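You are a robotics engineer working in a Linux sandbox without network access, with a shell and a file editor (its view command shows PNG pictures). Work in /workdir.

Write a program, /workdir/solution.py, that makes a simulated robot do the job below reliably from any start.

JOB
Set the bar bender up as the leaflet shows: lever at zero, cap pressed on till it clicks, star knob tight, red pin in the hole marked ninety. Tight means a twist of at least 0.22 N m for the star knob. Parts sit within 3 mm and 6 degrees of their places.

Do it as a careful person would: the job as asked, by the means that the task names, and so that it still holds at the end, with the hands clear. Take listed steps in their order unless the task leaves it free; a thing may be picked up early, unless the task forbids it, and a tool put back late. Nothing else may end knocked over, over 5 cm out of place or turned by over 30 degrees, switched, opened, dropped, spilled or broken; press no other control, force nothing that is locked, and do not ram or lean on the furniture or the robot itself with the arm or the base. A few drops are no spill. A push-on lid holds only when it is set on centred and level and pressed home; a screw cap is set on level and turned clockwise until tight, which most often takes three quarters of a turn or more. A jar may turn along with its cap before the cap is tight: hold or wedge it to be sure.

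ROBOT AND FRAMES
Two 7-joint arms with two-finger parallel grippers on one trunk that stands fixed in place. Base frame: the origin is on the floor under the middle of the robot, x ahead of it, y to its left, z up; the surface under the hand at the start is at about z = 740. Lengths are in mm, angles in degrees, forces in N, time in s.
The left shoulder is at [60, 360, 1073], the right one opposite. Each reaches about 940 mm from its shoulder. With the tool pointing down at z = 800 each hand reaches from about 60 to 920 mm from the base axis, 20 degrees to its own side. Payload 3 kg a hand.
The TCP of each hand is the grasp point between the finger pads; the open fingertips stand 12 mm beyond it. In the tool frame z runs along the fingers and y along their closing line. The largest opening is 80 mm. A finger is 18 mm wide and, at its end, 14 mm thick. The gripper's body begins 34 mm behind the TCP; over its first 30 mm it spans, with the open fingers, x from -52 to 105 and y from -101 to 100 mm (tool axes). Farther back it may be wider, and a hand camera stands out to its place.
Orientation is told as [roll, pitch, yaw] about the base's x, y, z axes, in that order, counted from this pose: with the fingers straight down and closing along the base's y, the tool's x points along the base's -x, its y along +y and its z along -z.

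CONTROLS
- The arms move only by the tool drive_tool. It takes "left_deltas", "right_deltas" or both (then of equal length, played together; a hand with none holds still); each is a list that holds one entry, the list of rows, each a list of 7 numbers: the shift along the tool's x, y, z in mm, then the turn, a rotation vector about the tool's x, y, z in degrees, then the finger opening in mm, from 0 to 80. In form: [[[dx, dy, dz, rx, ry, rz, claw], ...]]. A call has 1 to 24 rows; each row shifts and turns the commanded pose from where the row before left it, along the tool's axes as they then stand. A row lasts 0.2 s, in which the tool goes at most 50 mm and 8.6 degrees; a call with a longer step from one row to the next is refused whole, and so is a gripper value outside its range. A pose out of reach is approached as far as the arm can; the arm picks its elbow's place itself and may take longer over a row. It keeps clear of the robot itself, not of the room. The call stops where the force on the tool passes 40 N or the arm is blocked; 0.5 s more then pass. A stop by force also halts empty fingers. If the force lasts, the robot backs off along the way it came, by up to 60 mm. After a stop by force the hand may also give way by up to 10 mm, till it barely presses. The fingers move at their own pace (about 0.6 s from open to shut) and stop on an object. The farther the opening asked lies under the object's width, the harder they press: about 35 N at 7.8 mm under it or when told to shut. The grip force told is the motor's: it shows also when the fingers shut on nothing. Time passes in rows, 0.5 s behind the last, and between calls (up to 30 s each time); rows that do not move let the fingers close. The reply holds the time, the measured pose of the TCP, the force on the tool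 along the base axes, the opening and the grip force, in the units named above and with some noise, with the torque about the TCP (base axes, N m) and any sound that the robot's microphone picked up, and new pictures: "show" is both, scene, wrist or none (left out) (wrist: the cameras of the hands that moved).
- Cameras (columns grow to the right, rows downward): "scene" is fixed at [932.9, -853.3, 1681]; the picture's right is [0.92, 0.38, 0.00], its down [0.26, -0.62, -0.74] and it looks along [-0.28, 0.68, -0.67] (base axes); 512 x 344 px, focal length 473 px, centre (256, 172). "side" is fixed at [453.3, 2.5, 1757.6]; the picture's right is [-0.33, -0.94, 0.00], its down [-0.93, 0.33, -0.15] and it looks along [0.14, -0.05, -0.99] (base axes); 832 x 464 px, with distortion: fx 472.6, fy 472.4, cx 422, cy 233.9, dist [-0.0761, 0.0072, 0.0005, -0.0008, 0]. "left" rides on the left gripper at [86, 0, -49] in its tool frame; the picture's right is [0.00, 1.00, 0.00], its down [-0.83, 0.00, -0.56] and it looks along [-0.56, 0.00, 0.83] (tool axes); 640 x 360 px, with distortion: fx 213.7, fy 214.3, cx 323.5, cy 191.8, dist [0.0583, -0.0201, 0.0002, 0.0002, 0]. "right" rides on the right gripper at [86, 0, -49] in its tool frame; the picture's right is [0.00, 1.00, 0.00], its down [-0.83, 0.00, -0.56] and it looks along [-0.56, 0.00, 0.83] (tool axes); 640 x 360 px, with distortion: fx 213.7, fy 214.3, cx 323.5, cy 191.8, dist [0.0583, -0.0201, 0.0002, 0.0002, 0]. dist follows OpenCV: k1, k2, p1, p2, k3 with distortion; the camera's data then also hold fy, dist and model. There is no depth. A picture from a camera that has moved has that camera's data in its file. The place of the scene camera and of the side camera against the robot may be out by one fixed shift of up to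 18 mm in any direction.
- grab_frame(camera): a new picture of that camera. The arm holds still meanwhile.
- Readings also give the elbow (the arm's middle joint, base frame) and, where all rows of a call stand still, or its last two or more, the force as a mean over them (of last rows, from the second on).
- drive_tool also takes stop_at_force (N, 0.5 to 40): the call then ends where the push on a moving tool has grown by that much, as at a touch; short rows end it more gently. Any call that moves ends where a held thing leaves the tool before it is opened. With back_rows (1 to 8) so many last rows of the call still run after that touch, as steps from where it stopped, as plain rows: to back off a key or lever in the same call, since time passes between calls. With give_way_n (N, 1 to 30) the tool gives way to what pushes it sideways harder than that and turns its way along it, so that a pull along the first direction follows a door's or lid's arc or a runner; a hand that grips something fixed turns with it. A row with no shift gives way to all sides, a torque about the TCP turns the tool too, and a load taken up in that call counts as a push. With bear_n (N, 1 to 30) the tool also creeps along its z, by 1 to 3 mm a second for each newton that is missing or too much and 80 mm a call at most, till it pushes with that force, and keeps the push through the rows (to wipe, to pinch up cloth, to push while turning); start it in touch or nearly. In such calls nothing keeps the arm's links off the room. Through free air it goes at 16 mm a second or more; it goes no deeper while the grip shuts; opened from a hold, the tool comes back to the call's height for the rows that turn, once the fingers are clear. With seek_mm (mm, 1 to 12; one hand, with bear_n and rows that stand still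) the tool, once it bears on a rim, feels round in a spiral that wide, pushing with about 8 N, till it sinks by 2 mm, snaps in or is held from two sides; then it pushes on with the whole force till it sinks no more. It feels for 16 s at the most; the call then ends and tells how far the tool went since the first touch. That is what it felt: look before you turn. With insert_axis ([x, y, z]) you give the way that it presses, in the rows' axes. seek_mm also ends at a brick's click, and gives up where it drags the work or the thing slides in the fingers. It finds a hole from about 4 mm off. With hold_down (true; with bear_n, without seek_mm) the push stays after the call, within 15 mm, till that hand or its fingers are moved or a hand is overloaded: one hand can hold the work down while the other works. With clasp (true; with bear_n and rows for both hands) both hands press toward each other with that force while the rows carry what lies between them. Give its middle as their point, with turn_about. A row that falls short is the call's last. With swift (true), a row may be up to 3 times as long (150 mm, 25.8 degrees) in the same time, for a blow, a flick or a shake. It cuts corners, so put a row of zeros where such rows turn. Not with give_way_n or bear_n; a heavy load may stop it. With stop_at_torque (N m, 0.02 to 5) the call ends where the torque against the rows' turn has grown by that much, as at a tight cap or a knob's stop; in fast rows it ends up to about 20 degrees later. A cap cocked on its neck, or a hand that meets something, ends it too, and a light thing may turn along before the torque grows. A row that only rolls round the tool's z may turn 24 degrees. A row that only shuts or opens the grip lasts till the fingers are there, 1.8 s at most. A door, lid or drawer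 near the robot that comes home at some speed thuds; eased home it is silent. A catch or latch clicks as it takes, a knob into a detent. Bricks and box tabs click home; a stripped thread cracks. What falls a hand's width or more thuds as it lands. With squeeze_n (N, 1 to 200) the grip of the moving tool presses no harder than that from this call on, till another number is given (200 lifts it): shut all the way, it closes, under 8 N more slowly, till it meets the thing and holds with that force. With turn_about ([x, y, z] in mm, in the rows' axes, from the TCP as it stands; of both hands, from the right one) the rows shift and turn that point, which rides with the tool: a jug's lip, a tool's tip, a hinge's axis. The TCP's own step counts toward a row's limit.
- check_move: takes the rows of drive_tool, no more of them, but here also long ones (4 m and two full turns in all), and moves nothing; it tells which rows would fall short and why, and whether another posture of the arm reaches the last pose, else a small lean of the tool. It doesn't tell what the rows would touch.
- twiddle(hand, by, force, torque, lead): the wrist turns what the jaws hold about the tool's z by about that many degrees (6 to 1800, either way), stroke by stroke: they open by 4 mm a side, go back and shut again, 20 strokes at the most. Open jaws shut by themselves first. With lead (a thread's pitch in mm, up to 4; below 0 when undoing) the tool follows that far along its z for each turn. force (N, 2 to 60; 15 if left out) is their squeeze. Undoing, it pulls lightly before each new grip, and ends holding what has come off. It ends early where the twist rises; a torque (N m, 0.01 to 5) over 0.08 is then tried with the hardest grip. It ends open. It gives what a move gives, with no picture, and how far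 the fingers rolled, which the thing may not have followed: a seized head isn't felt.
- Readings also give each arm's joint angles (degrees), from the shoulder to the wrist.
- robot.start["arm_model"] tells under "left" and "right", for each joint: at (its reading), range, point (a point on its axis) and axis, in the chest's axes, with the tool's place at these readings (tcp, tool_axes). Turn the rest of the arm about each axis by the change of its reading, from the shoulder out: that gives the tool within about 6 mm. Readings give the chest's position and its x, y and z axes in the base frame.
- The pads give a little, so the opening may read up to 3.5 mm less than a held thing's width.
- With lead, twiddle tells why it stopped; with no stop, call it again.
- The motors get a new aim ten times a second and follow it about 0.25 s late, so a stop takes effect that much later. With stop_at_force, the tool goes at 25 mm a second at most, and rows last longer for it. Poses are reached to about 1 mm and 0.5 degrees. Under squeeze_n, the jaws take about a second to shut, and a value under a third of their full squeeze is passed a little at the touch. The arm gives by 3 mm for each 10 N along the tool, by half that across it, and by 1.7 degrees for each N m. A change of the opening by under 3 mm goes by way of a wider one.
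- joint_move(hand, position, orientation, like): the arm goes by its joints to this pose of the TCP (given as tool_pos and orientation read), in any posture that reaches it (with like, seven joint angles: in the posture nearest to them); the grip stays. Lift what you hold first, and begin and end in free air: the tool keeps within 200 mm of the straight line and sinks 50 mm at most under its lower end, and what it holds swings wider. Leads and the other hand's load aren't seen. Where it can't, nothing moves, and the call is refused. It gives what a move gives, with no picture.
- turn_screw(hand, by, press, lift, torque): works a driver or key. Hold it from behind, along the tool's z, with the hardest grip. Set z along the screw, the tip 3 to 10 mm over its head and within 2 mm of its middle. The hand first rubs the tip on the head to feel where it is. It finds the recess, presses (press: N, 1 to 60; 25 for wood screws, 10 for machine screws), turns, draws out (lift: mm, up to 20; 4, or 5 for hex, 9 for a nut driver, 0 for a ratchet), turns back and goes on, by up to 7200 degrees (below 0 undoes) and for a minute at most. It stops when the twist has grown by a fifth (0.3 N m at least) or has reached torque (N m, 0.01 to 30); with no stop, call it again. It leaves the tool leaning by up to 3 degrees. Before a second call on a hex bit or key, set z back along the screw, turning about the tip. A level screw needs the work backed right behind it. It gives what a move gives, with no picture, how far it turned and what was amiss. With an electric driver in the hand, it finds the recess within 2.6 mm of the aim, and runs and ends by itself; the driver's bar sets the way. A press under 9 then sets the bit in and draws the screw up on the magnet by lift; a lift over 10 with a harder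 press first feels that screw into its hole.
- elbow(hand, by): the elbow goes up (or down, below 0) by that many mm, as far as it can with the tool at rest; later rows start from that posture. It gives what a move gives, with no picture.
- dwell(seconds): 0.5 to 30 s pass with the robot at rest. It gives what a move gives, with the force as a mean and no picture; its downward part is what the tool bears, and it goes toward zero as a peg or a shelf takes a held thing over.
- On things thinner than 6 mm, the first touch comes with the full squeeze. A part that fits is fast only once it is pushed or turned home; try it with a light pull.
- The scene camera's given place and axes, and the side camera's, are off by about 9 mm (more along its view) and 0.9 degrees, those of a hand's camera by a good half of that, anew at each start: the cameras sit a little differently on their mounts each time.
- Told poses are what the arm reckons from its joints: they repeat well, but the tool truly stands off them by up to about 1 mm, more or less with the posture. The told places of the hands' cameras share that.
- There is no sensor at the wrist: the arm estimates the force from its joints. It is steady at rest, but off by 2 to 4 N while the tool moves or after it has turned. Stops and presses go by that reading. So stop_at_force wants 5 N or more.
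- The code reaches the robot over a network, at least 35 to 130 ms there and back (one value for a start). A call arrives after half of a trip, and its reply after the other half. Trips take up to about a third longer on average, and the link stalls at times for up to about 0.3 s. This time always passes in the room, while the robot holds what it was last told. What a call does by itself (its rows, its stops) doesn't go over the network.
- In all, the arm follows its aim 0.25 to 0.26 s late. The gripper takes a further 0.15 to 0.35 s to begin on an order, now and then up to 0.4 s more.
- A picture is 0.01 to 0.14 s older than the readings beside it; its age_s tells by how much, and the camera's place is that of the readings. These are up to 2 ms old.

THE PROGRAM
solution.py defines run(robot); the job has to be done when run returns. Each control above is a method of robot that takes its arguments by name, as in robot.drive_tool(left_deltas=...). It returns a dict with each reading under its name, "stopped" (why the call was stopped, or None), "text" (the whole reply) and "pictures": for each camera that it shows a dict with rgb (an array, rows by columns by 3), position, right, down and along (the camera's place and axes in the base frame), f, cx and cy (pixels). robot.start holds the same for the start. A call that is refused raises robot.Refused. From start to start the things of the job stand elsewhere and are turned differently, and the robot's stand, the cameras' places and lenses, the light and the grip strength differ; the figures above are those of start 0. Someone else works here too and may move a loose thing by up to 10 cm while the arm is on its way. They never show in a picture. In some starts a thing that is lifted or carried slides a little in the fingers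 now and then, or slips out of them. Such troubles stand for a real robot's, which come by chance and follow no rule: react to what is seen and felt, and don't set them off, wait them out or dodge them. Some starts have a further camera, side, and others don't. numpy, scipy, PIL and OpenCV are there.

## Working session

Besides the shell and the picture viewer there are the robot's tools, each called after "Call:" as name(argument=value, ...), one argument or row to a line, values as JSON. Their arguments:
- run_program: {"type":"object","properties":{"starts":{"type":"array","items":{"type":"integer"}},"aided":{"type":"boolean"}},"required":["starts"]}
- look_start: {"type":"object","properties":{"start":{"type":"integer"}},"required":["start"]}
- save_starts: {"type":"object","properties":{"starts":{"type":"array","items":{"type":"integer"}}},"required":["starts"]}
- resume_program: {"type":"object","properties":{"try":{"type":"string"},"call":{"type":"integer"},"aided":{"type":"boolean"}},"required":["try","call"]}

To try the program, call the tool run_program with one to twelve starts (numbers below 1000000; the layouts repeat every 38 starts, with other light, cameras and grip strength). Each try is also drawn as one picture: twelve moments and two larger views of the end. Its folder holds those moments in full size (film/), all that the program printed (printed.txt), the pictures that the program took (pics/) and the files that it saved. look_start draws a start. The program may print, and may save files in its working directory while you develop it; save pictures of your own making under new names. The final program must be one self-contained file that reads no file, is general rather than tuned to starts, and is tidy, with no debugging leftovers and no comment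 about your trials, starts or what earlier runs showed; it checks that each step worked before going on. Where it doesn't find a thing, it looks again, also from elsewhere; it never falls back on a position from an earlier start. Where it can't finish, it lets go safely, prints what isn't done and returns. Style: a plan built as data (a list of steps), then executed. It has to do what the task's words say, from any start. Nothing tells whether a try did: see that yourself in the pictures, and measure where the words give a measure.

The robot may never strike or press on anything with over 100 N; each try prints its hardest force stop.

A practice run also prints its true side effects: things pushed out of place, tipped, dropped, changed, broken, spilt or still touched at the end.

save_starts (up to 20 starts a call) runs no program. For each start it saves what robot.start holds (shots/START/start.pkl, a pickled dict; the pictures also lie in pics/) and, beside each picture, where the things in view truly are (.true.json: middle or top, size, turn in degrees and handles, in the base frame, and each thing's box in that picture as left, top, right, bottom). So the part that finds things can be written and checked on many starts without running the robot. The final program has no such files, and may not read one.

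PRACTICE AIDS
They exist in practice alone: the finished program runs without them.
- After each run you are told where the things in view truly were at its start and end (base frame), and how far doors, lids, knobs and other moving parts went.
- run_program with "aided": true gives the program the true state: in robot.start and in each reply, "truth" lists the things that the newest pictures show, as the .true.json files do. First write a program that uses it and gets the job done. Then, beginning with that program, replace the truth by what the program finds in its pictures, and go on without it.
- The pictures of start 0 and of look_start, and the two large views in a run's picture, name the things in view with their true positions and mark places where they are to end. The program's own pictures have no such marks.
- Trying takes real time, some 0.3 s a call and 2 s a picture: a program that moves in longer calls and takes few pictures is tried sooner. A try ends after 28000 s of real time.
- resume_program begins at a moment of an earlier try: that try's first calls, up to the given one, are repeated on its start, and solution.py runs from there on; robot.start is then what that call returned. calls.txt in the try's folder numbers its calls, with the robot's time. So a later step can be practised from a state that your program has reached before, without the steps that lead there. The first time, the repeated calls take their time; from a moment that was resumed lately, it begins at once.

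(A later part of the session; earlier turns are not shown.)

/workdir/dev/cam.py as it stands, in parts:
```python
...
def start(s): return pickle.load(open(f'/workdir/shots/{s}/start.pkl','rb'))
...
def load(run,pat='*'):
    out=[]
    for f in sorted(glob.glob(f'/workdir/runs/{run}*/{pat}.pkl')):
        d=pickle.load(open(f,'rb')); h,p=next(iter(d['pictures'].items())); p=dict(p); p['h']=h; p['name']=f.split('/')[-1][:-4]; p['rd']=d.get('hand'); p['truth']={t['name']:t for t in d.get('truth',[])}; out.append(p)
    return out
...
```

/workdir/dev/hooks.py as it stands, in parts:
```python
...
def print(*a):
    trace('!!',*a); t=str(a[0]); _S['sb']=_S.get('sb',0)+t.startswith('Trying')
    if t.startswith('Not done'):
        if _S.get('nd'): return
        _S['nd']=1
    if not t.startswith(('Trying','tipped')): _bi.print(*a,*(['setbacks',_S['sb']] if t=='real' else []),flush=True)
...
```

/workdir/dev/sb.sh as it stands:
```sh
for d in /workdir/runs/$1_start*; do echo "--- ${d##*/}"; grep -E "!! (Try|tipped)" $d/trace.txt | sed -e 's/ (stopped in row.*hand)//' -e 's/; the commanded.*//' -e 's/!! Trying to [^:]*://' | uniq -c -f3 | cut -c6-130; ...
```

```bash
cd /workdir && cat src/30_vision.py; cat dev/hooks.py dev/x2.py
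```

```text
# ---------------------------------------------------------------- pictures

CAMERA_MOUNT = shift(86, 0, -49) @ turn(y=-34.22) @ turn(z=90)
GAMMA = 1.8
CONTRASTS = np.array([(0.25, 0.5, 0.25), (1.5, -1.5, 0), (0, -1, 1)])  # brightness, red and blue against green


def finger_solids(opening, spare=0.0):
    """Both fingers in the tool frame: the pad, the slanted neck and the root of each."""
    solids = []
    for side in (0, 180):
        place = turn(z=side) @ shift(y=opening / 2) @ pose_of(np.c_[Y, Z, X], 0)
        solids += [Solid(rectangle(14 + 2 * spare, 18 + 2 * spare, 7, 3), -9 - spare, 9 + spare, place=place),
                   Solid([(8 - spare, -6), (13 - spare, -34), (27 + spare, -34), (27 + spare, -20), (14 + spare, -2)],
                         -10.5 - spare, 10.5 + spare, place=place)]
    return solids


def ramp(value, zero, one):
    return np.clip((value - zero) / (one - zero), 0, 1)


class View:
    """A hand camera's picture, placed by the tool's pose and the camera's mount."""

    def __init__(self, picture, tool, mount, opening):
        self.focal = np.array([picture["f"], picture.get("fy", picture["f"])])
        self.centre = np.array([picture["cx"], picture["cy"]])
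        self.distortion = np.array(picture.get("dist", np.zeros(5)), float)
        self.rgb = np.asarray(picture["rgb"])
        self.size = np.array(self.rgb.shape[1::-1])
        self.light = ((self.rgb + 20.0) ** GAMMA).astype(np.uint16)
        self.tool, self.mount = tool, mount
        self.fingers = finger_solids(opening, spare=1.5)
        self.set_scene([])

    def set_scene(self, placed):
        """Takes note of the shapes, each with its pose, that may stand in the way."""
        self.screens = [(None, inv(self.tool), finger, 0.0) for finger in self.fingers]
        self.screens += [(shape, inv(pose), solid, -1.2) for shape, pose in placed for solid in shape.solids]
        self.bounds = np.array([[*apply(inv(frame), solid.middle), solid.radius] for _, frame, solid, _ in self.screens])

    @property
    def eye(self):
        return apply(self.tool, self.mount[:3, 3])

    @cached_property
    def colours(self):
        """How much each pixel has of each of COLOURS, judged against the wood; last, if it is free of the fingers."""
        red, green, blue = np.log(cv2.GaussianBlur(np.float32(self.rgb), (0, 0), 0.8) + 8).transpose(2, 0, 1)
        light, warm, cold = green, red - green, blue - green
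        wood = (np.abs(warm - 0.2) < 0.15) & (np.abs(cold + 0.5) < 0.23)
        if wood.sum() > 2000:
            light, warm, cold = (plane - np.median(plane[wood]) for plane in (light, warm, cold))
        else:
            light, warm, cold = light - np.median(light), warm - 0.2, cold + 0.42
        neutral = ramp(cold, 0.12, 0.24) * ramp(warm, 0.0, -0.08) * ramp(warm, -0.38, -0.3)
        dark, glare = ramp(light, -0.55, -1.15), ramp(np.float32(self.rgb[..., 0]), 220, 245)
        black = np.maximum(dark * ramp(cold, -0.15, 0.1) * ramp(abs(warm), 0.35, 0.25), neutral * ramp(light, 0.5, -0.4))
        planes = {
            "red": ramp(warm, 0.2, 0.45),
            "blue": ramp(warm, -0.26, -0.36),
            "black": black,
            "dark": np.maximum(dark, 0.7 * black),
            "white": neutral * ramp(light, -0.6, 0),
            "grey": neutral * ramp(light, -1.0, -0.6),
            "pale": neutral * ramp(light, -1.4, -0.9),
            "yellow": ramp(cold - 0.3 * np.minimum(light, 0) - 0.15 * glare, -0.1, -0.3) * ramp(warm, 0.3, 0.2),
            "brass": np.maximum(ramp(cold, 0.1, -0.1) * ramp(warm, 0.3, 0.2), glare),
            "brown": ramp(warm, 0, 0.05) * ramp(warm, 0.3, 0.2) * ramp(cold, -0.25, -0.15),
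            "shade": ramp(light, -0.1, -0.8),
            "lit": 1 - dark,
            "wood": ramp(cold, 0.22, 0.12) * ramp(warm, 0.3, 0.2),
        }
        contrast = np.abs(green - np.log(cv2.medianBlur(np.uint8(self.rgb[..., 1]), 121) + 8.0))
        planes["odd"] = 0.35 + 0.65 * np.max([1 - planes["wood"], planes["yellow"], ramp(contrast, 0.15, 0.5)], 0)
        free = np.ones(light.shape, np.float32)
        for finger in self.fingers:
            cv2.fillConvexPoly(free, cv2.convexHull(self.project(apply(self.tool, finger.corners)).astype(np.int32)), 0)
        return np.array([np.uint8(255 * plane * free) for plane in (*map(planes.get, COLOURS), free)])

    def sample(self, points, colours):
        """How much of these colours lies at these points; nothing where they are out of sight."""
        pixels = self.project(points)
        column, row = np.moveaxis(np.clip(pixels.round(), 0, self.size - 1).astype(int), -1, 0)
        return np.float32(self.colours[colours, row, column]) / 255 * self.frames(pixels)

    def fineness(self, points):
        """Pixels to the millimetre at these points."""
        return self.focal[0] / norm(points - self.eye, axis=-1)

    def project(self, points):
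        camera = self.tool @ self.mount
        local = (points - camera[:3, 3]) @ camera[:3, :3]
        depth = np.maximum(local[..., 2], 1e-2)
        x, y = local[..., 0] / depth, local[..., 1] / depth
        k1, k2, p1, p2, k3 = self.distortion
        r2 = np.minimum(x * x + y * y, 3.5)
        gain = 1 + r2 * (k1 + r2 * (k2 + r2 * k3)) + 2 * np.clip(p1 * y + p2 * x, -0.1, 0.1)
        return np.stack([x * gain + p2 * r2, y * gain + p1 * r2], -1) * self.focal + self.centre

    def frames(self, pixels):
        return ((pixels > 3) & (pixels < self.size - 4)).all(-1)

    def shows(self, points, owner):
        """Which of these points of a shape are in the picture and hidden by nothing else."""
        seen = self.frames(self.project(points))
        if not seen.any():
            return seen
        middle = points.mean(0)
        sight, offsets = self.eye - middle, self.bounds[:, :3] - middle
        passing = norm(offsets - np.clip(offsets @ sight / (sight @ sight), 0, 1)[:, None] * sight, axis=1)
        for index in np.flatnonzero(passing < self.bounds[:, 3] + norm(points - middle, axis=1).max()):
            shape, frame, solid, skin = self.screens[index]
            if shape is not owner:
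                seen &= ~solid.hides(apply(frame, points), apply(frame, self.eye), skin)
        return seen

    def draw(self, middles, spans):
        """Pixels, normals and lengths that these bits of edge have in the picture."""
        pixels = self.project(middles)
        along = (self.project(middles + 0.1 * spans) - pixels) * 10
        return pixels, unit(along[:, ::-1] * (1, -1)), norm(along, axis=1)

    def snap(self, pixels, normals, reach):
        """Offset and strength of the likeliest edge within reach along each normal."""
        offsets = np.arange(-reach - 3, reach + 3.1, 0.5)
        lines = pixels[:, None] + normals[:, None] * offsets[:, None]
        sideways = (normals[:, ::-1] * (1, -1))[:, None]
        profile = sum(cv2.remap(self.light, (lines + k * sideways).astype(np.float32), None, cv2.INTER_LINEAR,
                                borderMode=cv2.BORDER_REPLICATE).astype(np.float32) for k in (-1, 0, 1))
        contrasts = profile / profile.mean(1, keepdims=True) / GAMMA @ CONTRASTS.T
        slope = 2 * norm(gaussian_filter1d(contrasts, 1.6, axis=1, order=1, mode="nearest"), axis=2)
        before, here, after = slope[:, 5:-7], slope[:, 6:-6], slope[:, 7:-5]
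        peaks = offsets[6:-6] + 0.25 * (before - after) / np.minimum(before - 2 * here + after, -1e-9)
        strength = np.where((here >= before) & (here > after), here, 0)
        best = (np.sqrt(strength) * np.exp(-0.7 * (offsets[6:-6] / reach) ** 2)).argmax(1)
        rows = np.arange(len(pixels))
        return np.clip(peaks[rows, best], -reach - 1, reach + 1), strength[rows, best]


# ---------------------------------------------------------------- fitting shapes to pictures

@dataclass
class Match:
    """Edge points of a shape paired with the edges found beside them in one view."""
    view: View
    points: np.ndarray
    found: np.ndarray
    normals: np.ndarray
    weights: np.ndarray

    def misses(self, pose):
        return ((self.view.project(apply(pose, self.points)) - self.found) * self.normals).sum(1)


def match_edges(shape, pose, view, reach):
    points, spans = shape.seen_edges(pose, view)
    if len(points) < 5:
        return None
    pixels, normals, lengths = view.draw(apply(pose, points), spans @ pose[:3, :3].T)
    offsets, strengths = view.snap(pixels, normals, reach)
    weights = ramp(strengths, 0.015, 0.09) * np.minimum(lengths / 3, 1)
    return Match(view, points, pixels + normals * offsets[:, None], normals, weights)


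def robust_solve(misses, weights, start, leeway, scale):
    """The parameters with the least misses, where gross misses count little and `leeway` is their prior spread."""
    values = np.array(start, float)
    base = misses(values)
    slopes = np.array([(misses(values + step) - base) / 0.01 for step in 0.01 * np.eye(len(values))]).T
    prior = np.diag((0.7 / np.maximum(leeway, 1e-4)) ** 2)
    change = np.zeros(len(values))
    for spread in scale * np.array([4, 2, 1.5, 1, 1, 1]):
        trust = weights / (1 + ((base + slopes @ change) / spread) ** 2) ** 2
        change = -np.linalg.solve(slopes.T * trust @ slopes + prior, slopes.T @ (trust * base) + prior @ values)
    return values + change


def fit(shape, pose, views, leeway, reaches=(6, 4, 2, 2), frame=np.eye(4)):
    """Moves the shape, by about `leeway` along and round the frame's axes, till its edges lie on those seen."""
    def moved(by):
        return frame @ nudged(local, by[:6]) @ turn(z=by[6])

    step, local, leeway = np.zeros(7), inv(frame) @ pose, (*leeway, shape.spin)
    for reach in reaches:
        matches = [m for m in (match_edges(shape, moved(step), view, reach) for view in views) if m]
        if not matches:
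            break
        step = robust_solve(lambda by: np.concatenate([m.misses(moved(by)) for m in matches]),
                            np.concatenate([m.weights for m in matches]), step, leeway, 0.5 * reach)
    spin = yaw_of(inv(pose) @ moved(step)) if shape.is_round else 0
    return moved(step) @ turn(z=-spin)


def colour_score(amounts, colours):
    """The mean amount of the right colour, with every colour of the shape counted about alike."""
    weights = np.bincount(colours)[colours] ** -0.7
    return amounts @ weights / weights.sum()


def rate(shape, pose, views):
    """From 0 to 1: how well the pictures bear out that the shape stands so."""
    scores, weights = [0.0], [0.01]
    for view in views:
        points, spans = shape.seen_edges(pose, view)
        spots, colours, share = shape.seen_spots(pose, view)
        if len(points) < 5 or len(spots) < 3:
            continue
        pixels, normals, lengths = view.draw(apply(pose, points), spans @ pose[:3, :3].T)
        fineness = view.fineness(apply(pose, points))
        offsets, strengths = view.snap(pixels, normals, 2)
        support = ramp(strengths, 0.015, 0.06) * np.exp(-(offsets / (0.8 + 0.4 * fineness)) ** 2)
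        colour = colour_score(view.sample(apply(pose, spots), colours), colours)
        scores.append(np.average(support, weights=lengths) * (0.2 + 0.8 * colour))
        weights.append(fineness.mean() * share ** 2)
    return np.average(scores, weights=weights)


# ---------------------------------------------------------------- finding things

FLAT = (15, 15, 0, 0, 0, 10)
PROPPED = (15, 15, 8, 12, 12, 12)
TUMBLED = (15, 15, 15, 25, 25, 25)
HELD = (3, 0.3, 0.5, 0.3, 0.3, 3)
SLID = (8, 0.5, 8, 1, 15, 10)
CERTAIN, SURE, FAINT = 0.58, 0.38, 0.25


class Chart:
    """A grid over a part of the table."""

    def __init__(self, x=(300, 1060), y=(-660, 660), cell=3.0):
        grid = np.meshgrid(np.arange(*x, cell), np.arange(*y, cell), [0.0], indexing="ij")
        self.points, self.cell = np.stack(grid, -1)[:, :, 0], cell
        self.wanted = np.ones(self.points.shape[:2], bool)

    def paint(self, views, colour, z):
        """How much of a colour the level plane at z has in each cell, and which cells were seen."""
        points = self.points + z * Z
        amount, seen = np.zeros((2, *self.wanted.shape), np.float32)
        for view in views:
            found, free = view.sample(points, np.array([COLOURS.index(colour), -1])[:, None, None])
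            weight = view.fineness(points) ** 6
            amount += weight * found
            seen += weight * free
        return amount / np.maximum(seen, 1e-9), seen > 0

    def peaks(self, scores, apart, count):
        """The cells of the highest separate peaks."""
        size = 2 * int(apart / self.cell) + 1
        highest = scores >= cv2.dilate(scores, np.ones((size, size), np.uint8))
        cells = np.argwhere(highest & self.wanted & (scores > 0.02))
        return [tuple(cell) for cell in cells[np.argsort(-scores[tuple(cells.T)])[:count]]]


def best_views(views, point, shape, count):
    """The views that show the point, and the room round it, in most detail."""
    around = point + at_height([(0, 0), *circle(22, corners=6)], 0)
    shown = [(view.shows(around, shape), view) for view in views]
    worth = [(view.fineness(point) * seen.mean() ** 3, view) for seen, view in shown
             if seen[0] and view.fineness(point) > 0.42]
    return [view for _, view in sorted(worth, key=lambda entry: -entry[0])[:count]]


def best_of(rated):
    return max(rated, key=lambda entry: entry[0], default=(0.0, None))


def fit_nearby(shape, pose, view):
    """The best rating and pose that fits in one view reach, from round a rough pose and where the colours match."""
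    moves = list(itertools.product((0, -7, 7), (0, -7, 7), [0]))
    points, colours, _ = shape.seen_spots(pose, view)
    if len(set(colours)) > 1:
        few = (colours != np.bincount(colours).argmax()) | (np.arange(len(colours)) % 3 == 0)
        grid = np.array(list(itertools.product(range(-28, 29, 4), repeat=3)))
        points, colours = apply(pose, points[few]), colours[few]
        scores = np.concatenate([colour_score(view.sample(points + some[:, None], colours), colours)
                                 for some in np.array_split(grid, 45)])
        moves += list(grid[np.argsort(-scores)[:5]])
    fits = [fit(shape, shift(*move) @ pose, [view], (15, 15, 8, 0.7, 0.7, 4), (10, 7, 5, 3, 2)) for move in moves]
    return best_of((rate(shape, fitted, [view]) * shape.seen_spots(fitted, view)[2] ** 0.25, fitted) for fitted in fits)


def find_fixture(fixture, view, z):
    """The rating and pose of a large thing, found by the pattern of colours that it makes on the table."""
    chart, half = Chart(cell=4), 64
    painted = {colour: chart.paint([view], colour, z) for colour in {colour for colour, _ in fixture.pattern}}
    scores = np.ones((len(fixture.yaws), *chart.wanted.shape), np.float32)
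    for score, yaw in zip(scores, fixture.yaws):
        for colour, patch in fixture.pattern:
            kernel = np.zeros((2 * half + 1, 2 * half + 1), np.float32)
            cells = apply(turn(z=yaw), at_height(patch - fixture.middle, 0))[:, 1::-1] / chart.cell + half
            cv2.fillConvexPoly(kernel, cells.round().astype(np.int32), 1)
            amount, seen = painted[colour]
            score *= 0.15 + 0.85 * cv2.filter2D(np.where(seen, amount, 0.6), -1, kernel / kernel.sum())
    found = []
    for cell, flip in itertools.product(chart.peaks(scores.max(0), 40, 2), fixture.flips):
        yaw = fixture.yaws[scores[(slice(None), *cell)].argmax()] + flip
        pose = shift(*chart.points[cell][:2], z) @ turn(z=yaw) @ inv(shift(*fixture.middle))
        found.append(fit_nearby(fixture.shape, pose, view))
    return best_of(found)


def refit(shape, pose, views, likely, possible, frame=np.eye(4), plausible=lambda pose: True):
    """The rating and pose after a fit within the likely leeway, or within the possible one if that is clearly better."""
    near = fit(shape, pose, views, likely, frame=frame)
    far = fit(shape, near, views, possible, frame=frame)
    return best_of([(rate(shape, near, views), near), ((rate(shape, far, views) - 0.08) * plausible(far), far)])


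def likeness(shape, pose, moves, views, colour):
    """For each move of the shape: how well the views have its colours within its outline, and not round it."""
    scores, count = np.zeros(len(moves)), 0.3
    for view in views:
        points, colours, share = shape.seen_spots(pose, view)
        if share > 0.3 and len(points) > 2:
            inside = view.sample(apply(pose, points) + moves[:, None], colours)
            halo = view.sample(apply(pose, shape.halo(pose, view)) + moves[:, None], COLOURS.index(colour))
            scores += colour_score(inside, colours) * share ** 0.2 * (1 - 0.7 * halo.sum(1) / max(1, halo.shape[1]))
            count += 1
    return scores / count


def guesses(thing, rest, views, chart, z):
    """Yields scored rough poses of a thing that rests in this way at height z, from the spots of its telling colour."""
    resting = thing.resting(rest.attitude)
    cue = apply(resting, rest.cue)
    amount, _ = chart.paint(views, rest.colour, z + cue[2])
    blur = 0.6 * rest.size / chart.cell
    spots = cv2.GaussianBlur(amount, (0, 0), blur) - cv2.GaussianBlur(amount, (0, 0), 2 * blur)
    reach = np.linspace(-0.6, 0.6, 7) * rest.size
    offsets = np.array(list(itertools.product(rest.slide or reach, reach, [0.0])))
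    for cell in chart.peaks(spots, rest.size, min(40, 360 // len(rest.yaws))):
        place = shift(*chart.points[cell][:2], z)
        near, options = best_views(views, apply(place, cue * Z), thing.shape, 2), []
        for yaw in rest.yaws if near else ():
            pose, moves = place @ turn(z=yaw) @ shift(*-cue[:2]) @ resting, apply(turn(z=yaw), offsets)
            scores = likeness(thing.shape, pose, moves, near, rest.colour) - 0.001 * norm(moves, axis=1)
            options.append((scores.max() * spots[cell] ** 0.5, shift(*moves[scores.argmax()]) @ pose))
        yield from sorted(options, key=lambda option: -option[0])[:3]


def sightings(thing, rest, views, chart, z):
    """Yields the ratings and poses of the likeliest guesses, fitted to the views that show them best."""
    for _, pose in sorted(guesses(thing, rest, views, chart, z), key=lambda guess: -guess[0])[:12]:
        near = best_views(views, apply(pose, rest.cue), thing.shape, 3)
        fits = [fit(thing.shape, pose, near, FLAT, reaches) for reaches in ((5, 3, 2), (12, 7, 4, 2))]
        yield best_of((rate(thing.shape, fitted, near), fitted) for fitted in fits)


def tumblings(thing, near, views, floor):
    """Yields the ratings and poses of a thing with its cue near a point, tumbled about till it covers its colours."""
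    def fittest(turns, places, groups, count):
        clouds = points @ turns.inv().as_matrix() + places[:, None]
        scores = sum(colour_score(view.sample(clouds, colours), colours) for view in views)
        scores = (scores - ramp(clouds[..., 2].min(1), floor, floor - 15)).reshape(groups, -1)
        chosen = (np.argsort(-scores)[:, :count] + np.arange(groups)[:, None] * scores.shape[1]).ravel()
        return turns[chosen], places[chosen]

    shape, cue, random = thing.shape, np.array(thing.rests[-1].cue), np.random.default_rng(0)
    spots = random.permutation(shape.spots[shape.spots[:, 6] != COLOURS.index("shade")])[:80]
    points, colours = spots[:, :3] - cue, SIDE_COLOURS[spots[:, 6].astype(int)]
    radii = np.sqrt((points ** 2).sum(1).mean() - (points ** 2).mean(0))
    turns, places = fittest(Rotation.random(8000, random), random.normal(near, 8, (8000, 3)), 1, 24)
    for spread in (8, 6, 4, 3, 2, 1):
        parents = np.repeat(np.arange(len(places)), 150)
        twists, moves = random.normal(0, spread, (2, len(parents), 3))
        turns, places = fittest(turns[parents] * Rotation.from_rotvec(twists / radii), places[parents] + moves / 2,
                                len(places), 1)
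    for rotation, place in zip(turns.as_matrix(), places):
        pose = fit(shape, pose_of(rotation, place) @ shift(*-cue), views, TUMBLED, (8, 6, 4, 3, 2, 2))
        yield rate(shape, pose, views), pose



# ---- development hooks
import pickle as _pk, time as _tm, traceback as _tb
np.set_printoptions(suppress=True,precision=2,linewidth=200)
_LOG={'views':[],'calls':[]}; _S={'clock':0,'n':0}
def _f(a):
    if type(a) is tuple and a and isinstance(a[0],str) and a[0]=='truth':
        t=_S.get('T',{}).get(a[1].name)
        if not t or a[2] is None: return ''
        c=a[1].shape.corners;e=apply(a[2],(c.min(0)+c.max(0))/2)-t['centre']
        return 'E[%.1f %.1f %.1f'%tuple(e)+(' yaw %.1f'%((yaw_of(a[2])-t['yaw']+90)%180-90) if a[1].name in('bending lever','stop block') else '')+(' tilt %d/%d'%(tilt_of(a[2]),t['tilt']) if t['tilt'] or tilt_of(a[2])>1 else '')+']'
    if isinstance(a,np.ndarray) and a.shape==(4,4):
        if a[2,2]<-.3: b=a@FINGERS_DOWN; return f"<{a[0,3]:.1f} {a[1,3]:.1f} {a[2,3]:.1f} yaw {np.degrees(np.arctan2(-b[0,1],b[1,1])):.1f} lean {np.degrees(np.arcsin(b[2,0])):.0f} v>"
        return f"<{a[0,3]:.1f} {a[1,3]:.1f} {a[2,3]:.1f} yaw {yaw_of(a):.1f}"+(f" tilt {angle_between(a[:3,2],Z):.0f}" if a[2,2]<.9998 else "")+">"
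    if isinstance(a,np.ndarray) and a.ndim==1: return '['+' '.join(f'{v:.2f}' if abs(v)>.004 else '0' for v in a)+']'
    if isinstance(a,(float,np.floating)): return f'{a:.2f}'
    return str(a)
import builtins as _bi
def trace(*a):
    with open('trace.txt','a') as f: _bi.print(f"{_S['clock']:.0f}s c{_S['n']} v{len(_LOG['views'])-1}",*map(_f,a),file=f)
def print(*a):
    trace('!!',*a); t=str(a[0]); _S['sb']=_S.get('sb',0)+t.startswith('Trying')
    if t.startswith('Not done'):
        if _S.get('nd'): return
        _S['nd']=1
    if not t.startswith(('Trying','tipped')): _bi.print(*a,*(['setbacks',_S['sb']] if t=='real' else []),flush=True)
_call=Link.call
_STD=('left','right','chest','clock','stopped','text','truth','pictures','taken')
def _c(self,control,**k):
    _S['n']+=1
    r=_call(self,control,**k); _S['clock']=r.get('clock',_S['clock'])
    _LOG['calls'].append((control,k,{a:b for a,b in r.items() if a not in('pictures','text')}))
    ex={a:b for a,b in r.items() if not a.startswith(_STD) or (a.startswith(('left ','right ')) and 'joints allow' not in a)}
    ex={a:b for a,b in ex.items() if 'mean' not in a and a not in('stops so far','every row is in reach')}
    if r['stopped'] or ex:
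        h=k.get('hand') or ('left' if 'left_deltas' in k else 'right')
        trace('  *',control,{a:b for a,b in k.items() if 'deltas' not in a and a!='insert_axis'},(r['stopped'] or '').split(';')[0].replace('the force on the tool changed by as much as was asked','touch').replace('stopped in ',''),ex,r.get(h+'_ft_force'),r.get(h+'_torque'),r.get(h+'_gripper_width'))
    if control=='grab_frame': _S['truth']=r.get('truth')
    return r
Link.call=_c
_vo=Arm.view_of
def _v(self,reply):
    v=_vo(self,reply)
    T={t['name']:t for t in reply.get('truth') or []}
    _S['T']=T
    _LOG['views'].append(dict(side=self.side,n=_S['n'],told=shift(*-self.offset)@self.pose,opening=self.opening,truth=T,hold=self.hold and (self.hold.thing.name,self.hold.pose.copy()),pic={k:x for k,x in reply['pictures'][self.side].items() if k!='rgb'}))
    return v
Arm.view_of=_v
_ji=Job.__init__
import io as _io, base64 as _b64
class _P(_pk.Pickler):
    def persistent_id(s,o):
        if isinstance(o,Thing): return ('T',o.name)
        if isinstance(o,Link): return ('L',0)
        if isinstance(o,View): return ('V',0)
class _U(_pk.Unpickler):
    def persistent_load(s,p): return {t.name:t for t in THINGS}[p[1]] if p[0]=='T' else _S['link'] if p[0]=='L' else None
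    def find_class(s,m,n): return globals()[n] if n in globals() and not m.startswith(('numpy','builtins')) else super().find_class(m,n)
def _enc(o):
    if isinstance(o,(Thing,Link,View)): return o
    if isinstance(o,Arm) and not _S.get('top'): return ('@arm',o.side)
    if isinstance(o,dict): return {_enc(k):_enc(v) for k,v in o.items()}
    if type(o) in (list,tuple,set): return type(o)(map(_enc,o))
    if type(o).__name__ in globals() and hasattr(o,'__dict__'): _S['top']=0; return ('@obj',type(o).__name__,_enc(o.__dict__))
    return o
def _dec(o):
    if type(o) is tuple and o and isinstance(o[0],str) and o[0]=='@arm': return _S['arms'][o[1]]
    if type(o) is tuple and o and isinstance(o[0],str) and o[0]=='@obj': x=object.__new__(globals()[o[1]]); x.__dict__.update(_dec(o[2])); return x
    if isinstance(o,dict): return {_dec(k):_dec(v) for k,v in o.items()}
    if type(o) in (list,tuple,set): return type(o)(map(_dec,o))
    return o
def _state(j):
    A=[]
    for a in j.arms: _S['top']=1; A.append(_enc(a))
    f=_io.BytesIO(); _P(f).dump((A,_enc(j.__dict__),{k:v for k,v in j.link.readings.items() if k not in('pictures','truth','text')})); return _b64.b64encode(f.getvalue()).decode()
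def _j(self,robot):
    _S['job']=self
    if '_RESUME' not in globals(): return _ji(self,robot)
    _S['link']=Link(robot); _S['n']=_RESUME[1]
    A,D,R=_U(_io.BytesIO(_b64.b64decode(_RESUME[2]))).load()
    _S['link'].readings={**R,**_S['link'].readings}
    _S['arms']={a.side:a for a in map(_dec,A)}
    self.__dict__.update(_dec(D)); del PLAN[:_RESUME[0]]; _S['k']=_RESUME[0]
_perform=perform
def perform(job,step):
    k=_S.get('k',0); _S['k']=k+1
    _LOG.setdefault('states',{})[k]=(k,_S['n'],_state(job)); trace('== step',k,step.aim)
    return _perform(job,step)
Job.__init__=_j
_run=run
def run(robot):
    t=_tm.time()
    try: _run(robot)
    except Exception: print(_tb.format_exc()[-1500:])
    finally:
        j=_S['job'];_LOG['cal']={a.side:(a.mount,a.offset) for a in j.arms};_LOG['plate']=j.bench.plate;_LOG['leaflet']=j.bench.leaflet
        _pk.dump(_LOG,open('log.pkl','wb'));print('real',round(_tm.time()-t),'cpu',round(_tm.process_time()),'MB',__import__('resource').getrusage(0).ru_maxrss//1024)

def _tip(self,thing,target):
    bench=self.bench; rng=np.random.default_rng(int(abs(bench.plate[0,3]*1e4))+len(thing.name)+target)
    if target==180 and rng.random()<0.35: return
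    self.locate(thing); rel=bench.relief(thing); pose=bench.poses[thing]; opts=[]
    for arm in self.arms:
        for l1,l2 in ((34,-51),(-51,34),(20,-51),(-42,34),(10,-51)):
            for t in takes(arm,rel,thing,pose,l1):
                opts.append((t.cost+abs(tilt_of(tool_pose((0,0,0),0,l2)@inv(t.pose)@pose)-target)/4+rng.random()*3,t,l2))
    for c,t,l2 in sorted(opts,key=lambda o:o[0])[:40]:
        arm=t.arm;hold=inv(t.pose)@pose
        for k in range(30):
            tool=tool_pose((rng.uniform(450,750),rng.uniform(-100,400)*arm.outward,0),rng.uniform(0,360),l2)
            tool=shift(z=bench.floor-min(thing.shape.heights(tool@hold)[0]-1,apply(tool,finger_points(80))[:,2].min()-3))@tool
            s=stance(arm,rel,tool,t.width,LEAVING_GAPS)
            if s and s.cost<9 and rel.room(apply(tool@hold,skin_points(thing.shape))+Z)>=20: break
        else: continue
        self.make_way_for(arm)
        if not arm.can_visit(*(shift(z=z)@p for p in (t.pose,tool) for z in (80,0))): continue
        self.pick(thing,t); self.travel(arm,shift(z=20)@tool); arm.creep(tool,8); self.release(arm,s.opening); bench.forget(thing)
        print('tipped',thing.name,target); return
for _t,_ts in ((COUNTER_ROLLER,(90,)),(RETAINING_CAP,(90,180)),(FORMING_ROLL,(90,)),(STAR_KNOB,(90,180)),(STOP_BLOCK,(90,)),(ANGLE_PIN,(90,))):
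    _i=[i for i,s in enumerate(PLAN) if s.skill is Job.install and s.things==(_t,)][0]
    PLAN[_i:_i]=[Step('tip '+_t.name,_tip,(_t,a)) for a in _ts]

def _askew(self,a): BENDING_LEVER.seat=turn(z=-90+a*np.sin(self.bench.plate[1,3]))
_i=[i for i,s in enumerate(PLAN) if s.skill is Job.install][0]
PLAN[_i:_i+1]=[Step('askew',_askew,(12,)),PLAN[_i],Step('askew',_askew,(0,))]
```

```bash
cd /workdir/dev && cat p1.py; echo ------; cat c9.py; echo ------; cat sol.py; echo -----; cat ed.py; echo ----; cat t12.py; echo; cat f2.sh; cat c6.py
```

```text
from sol import *
for run in ('22.7','22.11','22.16','22.10','23.10','23.13'):
    L=runlog(run);j=state(L,3);rows=[]
    for c in L['calls']:
        if c[0]!='drive_tool': continue
        for a in j.arms:
            if a.side+'_deltas' in c[1]:
                j.link.readings=c[2];p=a.posture(a.pose);q=a.reading('joint angles');rows.append([*q,p.bend-q[5],p.roll-(q[6]+45)*a.outward,tilt_of(a.pose@FINGERS_DOWN),p.bend,a.pose[2,3]])
    R=np.array(rows);print(run,R.min(0).round(),R.max(0).round(),R[:,7:9].std(0),'\n  parked',abs(R[R[:,-1]>1060]).max(0)[:7])
for s,p in(('right',tool_pose((488,45,760),130.7,-51)),('right',tool_pose((749.6,-18.9,810),30,39)),('left',tool_pose((520,174,760),-20,34)),('right',tool_pose((451,-124,763),179,-50)),('left',tool_pose((461,290,763),178,-51)),('right',tool_pose((290,-247,900),70,0))):
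    print(j.arms[s=='right'].posture(p))
------
from sol import *
import re
for run in sys.argv[1:]:
    L=runlog(run);T=open(L['dir']+'/trace.txt').read().splitlines();last=-9
    for i,l in enumerate(T):
        if 'fell short' in l and 'None' in l:
            n=int(l.split()[1][1:])-L['states'][min(L['states'])][1];s='left' if 'left hand' in l else 'right';c=L['calls'][n-1]
            if n-last>3:
                p=[x for x in T[:i] if ' plan ' in x][-1]
                print(run,n,s,re.search(r'by \d+',l)[0],np.round(c[2][s+'_joint angles']),c[2][s+'_tool_pos'],c[2][s+'_orientation'],'\n     ',p[:150])
            last=n
------
import glob as _g
exec(compile(''.join(open(f).read() for f in sorted(_g.glob('/workdir/src/*.py'))),'solution','exec'))
import pickle,json,time,sys
from cam import load,start,truth,grid,save
from base import rmat
np.set_printoptions(suppress=True,precision=2,linewidth=170)
def toolpose(rd,h): return pose_of(rmat(rd[h+'_orientation']),rd[h+'_tool_pos'])
def true_pose(t):
    P=shift(*t['centre'][:2],t['foot_top_z'][0])@turn(z=t['yaw'])
    return P@shift(-106.5) if t['name']=='bending lever' else P
def overlay(v,items,at=None,r=50,size=270,label=''):
    if at is None: s=size/640; M=np.array([[-s,0,s*639],[0,-s,s*359]]); sz=(size,int(360*s))
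    else:
        u=v.project(np.array(at,float)); r=r*214/max(30,(inv(v.tool@v.mount)@[*at,1])[2]); s=size/2/r; M=np.array([[-s,0,s*(u[0]+r)],[0,-s,s*(u[1]+r)]]); sz=(size,size)
    im=cv2.warpAffine(v.rgb.astype(np.uint8),M,sz,flags=cv2.INTER_CUBIC)
    for k,(sh,P) in enumerate(items):
        p,_=sh.seen_edges(P,v)
        for q in v.project(apply(P,p))@M[:,:2].T+M[:,2]:
            cv2.circle(im,(int(round(q[0])),int(round(q[1]))),0 if s<1.5 else 1,(0,255,0),-1)
    cv2.putText(im,label,(2,12),0,.42,(0,255,255),1)
    return im
SH={'forming roll':ROLL,'counter roller':ROLLER,'star knob':KNOB,'retaining cap':CAP,'nylon washer':WASHER,'stop block':BLOCK,'angle pin':PIN,'bending lever':LEVER,'pin block':HOLDER}
def trace(*a): print(*[(x[:3,3].round(1),round(tilt_of(x))) if isinstance(x,np.ndarray) and x.shape==(4,4) else round(x,2) if isinstance(x,float) else x for x in a if type(x) is not tuple])
def runlog(run):
    r,_,st=str(run).partition('.');d=sorted(_g.glob(f'/workdir/runs/{int(r):03d}_start{st or "*"}'))[0];L=pickle.load(open(d+'/log.pkl','rb'))
    fs=[f for f in sorted(_g.glob(d+'/pics/*.png'),key=lambda f:int(f.split('/')[-1].split('_')[0])) if '/000_' not in f and f.endswith(('left.png','right.png'))];k=len(fs)-sum(e['n']>0 for e in L['views'])
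    for e in L['views']:
        if e['n']==0: e['file']=f"{d}/pics/000_{e['side']}.png"
        else: e['file']=fs[k] if k<len(fs) else None;k+=1
    def V(i):
        e=L['views'][i];m,o=L['cal'][e['side']]
        v=View({**e['pic'],'rgb':cv2.imread(e['file'])[...,::-1]},shift(*o)@e['told'],m,e['opening']);v.e=e;return v
    L['V']=V;L['dir']=d;return L
class FakeRobot:
    Refused=ValueError
    def __init__(s,k): s.start=pickle.load(open(f'/workdir/shots/{k}/start.pkl','rb'))
_FIX=pickle.load(open('/workdir/dev/fix.pkl','rb'))
ORDER=(BENDING_LEVER,COUNTER_ROLLER,RETAINING_CAP,FORMING_ROLL,NYLON_WASHER,STAR_KNOB,STOP_BLOCK,ANGLE_PIN)
def world(k,upto=None):
    link=Link(FakeRobot(k));arms=[Arm(link,s) for s in('left','right')];b=Bench()
    b.plate=shift(*_FIX[k][0],756);b.leaflet=_FIX[k][1];T=truth(k)
    for t in THINGS:
        if t.name in T: b.poses[t]=true_pose(T[t.name])
    for t in ORDER:
        if upto is None or t is upto: break
        b.poses[t]=b.seat(t)
    return arms,b
def fp(a):
    b=a@FINGERS_DOWN; return f"<{a[0,3]:.0f} {a[1,3]:.0f} {a[2,3]:.1f} yaw {np.degrees(np.arctan2(-b[0,1],b[1,1])):.0f} lean {np.degrees(np.arcsin(b[2,0])):.0f}>"
def ft(t): return t and f"{t.take.arm.side} cost {t.cost:.1f} take {fp(t.take.pose)} {t.take.cost:.1f} leave {fp(t.leave.pose)} {t.leave.cost:.1f} tilt {tilt_of(t.goal):.0f}"

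def state(L,k):
    import io,base64
    src=open('/workdir/dev/hooks.py').read();G=dict(globals());G['_S']={'link':None};G['_pk']=pickle
    exec(src[src.index('import io as _io'):src.index('def _state(')],G)
    A,D,R=G['_U'](io.BytesIO(base64.b64decode(L['states'][k][2]))).load()
    G['_S']['arms']={a.side:a for a in map(G['_dec'],A)};j=object.__new__(Job);j.__dict__.update(G['_dec'](D))
    j.link=object.__new__(Link);j.link.readings=R
    for a in j.arms: a.link=j.link
    return j
-----
def sub(p,*pairs):
    import glob
    p=glob.glob('/workdir/src/'+p+'*')[0] if p[0].isdigit() else '/workdir/'+p; s=open(p).read()
    for a,b in zip(pairs[::2],pairs[1::2]):
        if type(a) is tuple:
            assert s.count(a[0])==1,(p,a,s.count(a[0])); i=s.index(a[0]); j=s.index(a[1],i); s=s[:i]+b+s[j:]
        else:
            assert s.count(a)==1,(p,a,s.count(a)); s=s.replace(a,b)
    open(p,'w').write(s)
----
from sol import *
rng=np.random.default_rng(int(sys.argv[1]))
for th in ORDER[1:]:
  for rest in th.rests[1:]:
    for n in range(3 if th is not ANGLE_PIN else 10):
        k=rng.integers(20);arms,b=world(k,th);rel=b.relief(th)
        while 1:
            b.poses[th]=shift(rng.uniform(450,880),rng.uniform(-400,400),740)@turn(z=rng.uniform(0,360))@th.resting(rest.attitude)
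            if rel.room(apply(b.poses[th],skin_points(th.shape))+Z): break
        t=time.time();d=best_transfer(arms,rel,th,b.poses[th],b.seat(th))
        print(th.name[-6:],k,round(tilt_of(b.poses[th])),'direct' if d else 'detour',ft(d or best_detour(arms,b,th)),round(time.time()-t))

export OMP_NUM_THREADS=1; python3 f2.py 0 $@ > /tmp/a & python3 f2.py 1 $@ > /tmp/b; wait; sort /tmp/a /tmp/b | paste - - - 
from sol import *
import sol
def tr(*a):
    if a[0]=='find':
        th=a[-1][1];T=TT.get(th.name);c=th.shape.corners
        e=norm(apply(a[3],(c.min(0)+c.max(0))/2)-T['centre']) if T and a[3] is not None else -1
        print(th.name[-6:],'%.2f/%.1f'%(a[2],e),end='  ')
sol.trace=tr
for run in sys.argv[1:]:
    L=runlog(run);j=state(L,2);b=j.bench;vs=[L['V'](i) for i in range(18)];TT={};t=time.time()
    for v in vs: TT.update(v.e['truth'])
    print(run,end=': ')
    for th in THINGS: b.find(th,vs)
    print(round(time.time()-t))
```

```bash
cd /workdir && sh dev/sb.sh 023 2>&1 | cut -c1-200 | head -90; ls runs; df -h /workdir | tail -1
```

```text
--- 023_start10
 1 213s c89 v27 !! tipped counter roller 90
 1 290s c127 v35  the right hand fell short by 74 mm (None).
 1 346s c152 v39 !! tipped retaining cap 90
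 1 447s c203 v48 !! tipped forming roll 90
 2 578s c242 v66  the forming roll is nowhere to be seen.
 1 839s c345 v96 !! tipped star knob 90
 1 1178s c414 v105 !! tipped stop block 90
 1 1326s c482 v118 !! tipped angle pin 90
 1 1402s c515 v127  the angle pin is not seen in its place.
 5 1532s c558 v145  the angle pin is nowhere to be seen.
 1 2099s c741 v220  the right hand fell short by 4 mm (None).
 1 2108s c744 v221  the right hand fell short by 6 mm (None).
--- 023_start13
 1 128s c42 v18  the bending lever or a thing beside it lies differently now.
 1 221s c92 v28  the left hand fell short by 78 mm: the held thing left the tool
 1 276s c116 v34 !! tipped counter roller 90
 1 357s c157 v42 !! tipped retaining cap 90
 1 407s c178 v48  the right hand fell short by 140 mm (None).
 1 464s c203 v52 !! tipped retaining cap 180
 1 628s c279 v66 !! tipped forming roll 90
 8 780s c322 v84  the forming roll is nowhere to be seen.
--- 023_start5
 1 216s c89 v27 !! tipped counter roller 90
 1 309s c132 v35 !! tipped retaining cap 90
 1 344s c151 v39 !! tipped retaining cap 180
 1 443s c193 v48  the right hand fell short by 12 mm (None).
 1 549s c245 v57 !! tipped forming roll 90
 8 676s c282 v75  the forming roll is nowhere to be seen.
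--- 023_start6
 1 200s c81 v26  the left hand fell short by 17 mm (None).
 1 203s c82 v26  the left hand fell short by 350 mm (None).
 1 243s c100 v28 !! tipped counter roller 90
 1 330s c144 v36 !! tipped retaining cap 90
 8 408s c178 v43  the right hand fell short by 21 mm (None).
--- 023_start7
 1 223s c86 v27  the left hand fell short by 25 mm (None).
 1 289s c115 v31 !! tipped counter roller 90
 1 365s c151 v39  the retaining cap or a thing beside it lies differently now.
 1 394s c167 v41 !! tipped retaining cap 90
 1 433s c186 v45 !! tipped retaining cap 180
 1 527s c227 v54  the right hand fell short by 13 mm (None).
 1 632s c279 v63 !! tipped forming roll 90
 1 711s c301 v73  the right hand fell short by 17 mm (None).
 1 712s c302 v73  the right hand fell short by 14 mm (None).
 2 713s c303 v73  the right hand fell short by 13 mm (None).
 3 716s c305 v73  the right hand fell short by 12 mm (None).
 1 719s c308 v73  the right hand fell short by 11 mm (None).
--- 023_start9
 1 141s c48 v19  the right hand fell short by 10 mm: the held thing left the tool
 7 331s c93 v39  the bending lever is nowhere to be seen.
002_start1
003_start0
004_start0
005_start3
006_start3
007_start3
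008_start3
009_start3
010_start3
011_start3
012_start3
013_start3
014_start3
015_start0
016_start0
017_start1
017_start2
017_start4
017_start8
018_start8
019_start8
020_start10
020_start13
020_start5
020_start6
020_start7
020_start9
021_start11
021_start12
021_start14
021_start15
021_start16
021_start17
021_start18
021_start19
021_start3
022_start10
022_start11
022_start12
022_start16
022_start17
022_start18
022_start7
023_start10
023_start13
023_start5
023_start6
023_start7
023_start9
/dev/vda        252G  2.7G   79G   4% /
```

```bash
cd /workdir/dev && python3 c9.py 23.7 23.6 23.10 23.13 23.5 2>&1 | cut -c1-220; python3 p1.py; python3 - <<'E'
import pickle,numpy as np
np.set_printoptions(suppress=True,precision=2,linewidth=170)
s=pickle.load(open('/workdir/shots/0/start.pkl','rb'))
for k,v in s['arm_model']['right'].items(): print(k,np.array(v).tolist() if k in('range','at') else np.array(v).round(2).tolist())
print(s['arm_model']['left']['range'])
E
```

```text
23.7 86 left by 25 [ -68.   34.   64.  159. -164.   48.  -41.] [461.3, 289.6, 807.0] [0.0, 51.1, 178.3] 
      165s c59 v23 plan right 1.94 <717.5 -151.3 771.9 yaw 78.4 lean 0 v> 42 <756.2 -154.9 771.9 yaw 90.2 lean -0 v>
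23.7 227 right by 13 [-135.  -65.  136.   67. -102.  -33.  120.] [737.3, -19.6, 843.2] [-6.4, -38.7, 38.9] 
      490s c212 v52 plan right 14.54 <462.5 0.8 757.2 yaw 178.9 lean -51 v> 40 <749.4 -19.9 809.7 yaw 30.3 lean 39 v>
23.7 301 right by 17 [-29. -87.  79. 174.  78.  88. -87.] [290.3, -247.2, 903.8] [0.0, 0.1, 63.8] 
      548s c235 v56 plan right 2.75 <484.3 2.7 754.7 yaw 30.0 lean 0 v> 40 <755.0 -16.6 806.7 yaw 30.3 lean 0 v>
23.6 81 left by 17 [ 28.  28.  -5. 151.  -0. -33.   4.] [519.8, 174.3, 806.6] [0.0, -33.7, -20.0] 
      159s c59 v23 plan left 1.83 <619.4 -100.5 772.0 yaw -101.3 lean 0 v> 42 <655.0 -104.4 772.0 yaw -90.1 lean 0 v>
23.6 178 right by 21 [ -42.  -82.  113.  149.  140.   27. -207.] [449.8, -123.6, 860.1] [-18.9, 48.0, 162.2] 
      395s c172 v43 plan right 14.63 <451.5 -123.7 763.0 yaw 179.1 lean -50 v> 40 <646.0 26.8 809.8 yaw 30.5 lean 39 v>
23.6 183 right by 21 [ -42.  -82.  113.  149.  140.   27. -207.] [449.8, -123.6, 860.2] [-19.0, 48.0, 162.1] 
      408s c178 v43 plan right 14.63 <451.5 -123.7 763.0 yaw 179.1 lean -50 v> 40 <646.0 26.8 809.8 yaw 30.5 lean 39 v>
23.6 188 right by 21 [ -42.  -82.  113.  149.  140.   27. -207.] [449.8, -123.6, 860.1] [-19.0, 48.0, 162.1] 
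      410s c183 v43 plan right 14.63 <451.5 -123.7 763.0 yaw 179.1 lean -50 v> 40 <646.0 26.8 809.8 yaw 30.5 lean 39 v>
23.6 193 right by 21 [ -42.  -82.  113.  149.  140.   27. -207.] [449.8, -123.6, 860.2] [-19.0, 48.0, 162.1] 
      412s c188 v43 plan right 14.63 <451.5 -123.7 763.0 yaw 179.1 lean -50 v> 40 <646.0 26.8 809.8 yaw 30.5 lean 39 v>
23.6 198 right by 21 [ -42.  -82.  113.  149.  140.   27. -207.] [449.8, -123.6, 860.1] [-19.0, 48.0, 162.1] 
      414s c193 v43 plan right 14.63 <451.5 -123.7 763.0 yaw 179.1 lean -50 v> 40 <646.0 26.8 809.8 yaw 30.5 lean 39 v>
23.6 203 right by 21 [ -42.  -82.  113.  149.  140.   27. -207.] [449.8, -123.6, 860.2] [-19.0, 48.0, 162.1] 
      416s c198 v43 plan right 14.63 <451.5 -123.7 763.0 yaw 179.1 lean -50 v> 40 <646.0 26.8 809.8 yaw 30.5 lean 39 v>
23.6 208 right by 21 [ -42.  -82.  113.  149.  140.   27. -207.] [449.8, -123.6, 860.1] [-19.0, 48.0, 162.1] 
      419s c203 v43 plan right 14.63 <451.5 -123.7 763.0 yaw 179.1 lean -50 v> 40 <646.0 26.8 809.8 yaw 30.5 lean 39 v>
23.6 213 right by 21 [ -42.  -82.  113.  149.  140.   27. -207.] [449.8, -123.6, 860.1] [-19.0, 48.0, 162.1] 
      421s c208 v43 plan right 14.63 <451.5 -123.7 763.0 yaw 179.1 lean -50 v> 40 <646.0 26.8 809.8 yaw 30.5 lean 39 v>
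23.10 127 right by 74 [ 135.   89.  -70.  138.  142.   38. -208.] [467.6, -15.6, 841.1] [-24.2, 43.5, 171.4] 
      224s c93 v29 plan right 14.21 <488.3 45.2 759.9 yaw 130.7 lean -51 v> 54 <655.4 -68.0 784.4 yaw 120.2 lean 39 v>
23.10 741 right by 4 [164. -84. -92.  78. -83.  90.  69.] [679.3, 9.7, 908.2] [0.1, -0.1, -7.1] 
      1336s c486 v120 plan left 13.37 <481.9 -211.9 768.7 yaw -153.7 lean -39 v> 40 <726.7 16.6 787.8 yaw -89.9 lean 42 v>
23.13 178 right by 140 [ -67.   99.   74.  139. -125.   51.  119.] [518.3, -92.9, 840.4] [38.4, 0.3, -38.1] 
      286s c120 v36 plan left 15.99 <490.0 286.0 763.5 yaw 118.3 lean -50 v> 54 <749.8 -20.4 783.6 yaw 30.2 lean 39 v>
23.5 193 right by 12 [-135.  -65.  136.   68. -100.  -33.  119.] [737.4, -19.3, 842.4] [-5.4, -39.2, 37.3] 
      406s c178 v46 plan right 14.53 <452.7 0.0 757.4 yaw 178.9 lean -51 v> 40 <749.6 -18.9 809.8 yaw 30.1 lean 39 v>
22.7 [ -32.  -32.  -19.   48.  -37.    9. -136.   -5.  -19.    0.    8.  755.] [  43.   74.   43.  150.    6.   76.   63.    3.   18.   25.   75. 1073.] [1.25 6.64] 
  parked [ 31.8  32.2  12.9 149.6   8.1  62.3  29.2]
22.11 [ -64.  -37.  -24.   42.  -42.    5. -141.   -8.  -28.    0.    4.  754.] [  35.   75.   45.  151.   21.   75.   71.    3.   20.   25.   74. 1073.] [1.86 9.66] 
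  parked [ 63.7  37.4  33.2 149.9  21.4  65.7  45.5]
22.16 [ -34.  -34.  -21.   44.  -39.   -2. -136.   -7.  -71.    0.    6.  754.] [  37.   73.   50.  151.    6.   73.   72.    7.   30.   25.   72. 1072.] [ 1.67 11.4 ] 
  parked [ 23.7  33.7  20.9 150.5  12.5  63.   25.8]
22.10 [ -29.  -37.  -32.   68.  -44.    1. -145.   -8.  -64.    0.    1.  755.] [  49.   60.   50.  164.   21.   66.   72.    5.   31.   25.   65. 1074.] [ 1.34 11.  ] 
  parked [ 27.7  37.2  32.  149.9  20.7  65.2  27.5]
23.10 [-151.  -85. -145.   55.  -85.  -33. -208.  -56. -260.    0.    5.  755.] [ 164.   89.  145.  156.  142.  103.   96.   70.  220.   52.   98. 1073.] [20.5  50.71] 
  parked [147.4  83.5 145.  149.8  60.3 103.2  61.2]
23.13 [-132.  -84. -145.   56. -135.  -24. -148.  -56. -266.    0.    8.  755.] [ 160.   99.  133.  157.  139.  115.  119.   61.  321.   52.   92. 1071.] [24.28 67.81] 
  parked [126.1  83.7 145.3 149.8  60.5 102.9  55.9]
Posture(wrist=array([375.7 , 100.05, 946.95]), spare=np.float64(147.0002701431605), bend=np.float64(64.43330367805208), roll=np.float64(-10.977397599916856))
Posture(wrist=array([ 679.78,  -28.23, 1023.61]), spare=np.float64(14.371150178784319), bend=np.float64(7.982296259721205), roll=np.float64(117.24890151500944))
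Posture(wrist=array([481.12, 192.54, 980.77]), spare=np.float64(256.412916903221), bend=np.float64(11.524549676680214), roll=np.float64(-137.68360217060848))
Posture(wrist=array([ 347.9 , -137.33,  962.47]), spare=np.float64(338.68716863185426), bend=np.float64(41.98446842046571), roll=np.float64(-35.099652189049436))
Posture(wrist=array([355.62, 295.38, 961.65]), spare=np.float64(396.4405321061141), bend=np.float64(46.561858934473435), roll=np.float64(43.893610822740015))
Posture(wrist=array([ 211.04, -285.84, 1107.  ]), spare=np.float64(547.4333667729226), bend=np.float64(34.21129109123876), roll=np.float64(-1.194546541509908))
at [8.97, -22.34, 7.37, 137.92, 3.1, 64.3, 14.44]
range [[-164.0, 164.0], [-99.0, 99.0], [-164.0, 164.0], [6.0, 174.0], [-164.0, 164.0], [-33.0, 179.0], [-209.0, 119.0]]
point [[60.0, -360.0, 0.0], [60.0, -360.0, 0.0], [-58.6, -378.7, 292.3], [14.5, -356.5, 323.4], [383.0, -256.9, 231.0], [383.0, -256.9, 231.0], [468.2, -235.0, 124.0]]
axis [[0.0, 0.0, 1.0], [-0.16, 0.99, 0.0], [-0.38, -0.06, 0.92], [-0.27, 0.96, -0.05], [0.87, 0.22, -0.43], [-0.25, 0.97, -0.0], [-0.0, -0.0, -1.0]]Traceback (most recent call last):
  File "<stdin>", line 4, in <module>
numpy._core._exceptions._UFuncOutputCastingError: Cannot cast ufunc 'multiply' output from dtype('float64') to dtype('bool') with casting rule 'same_kind'
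```

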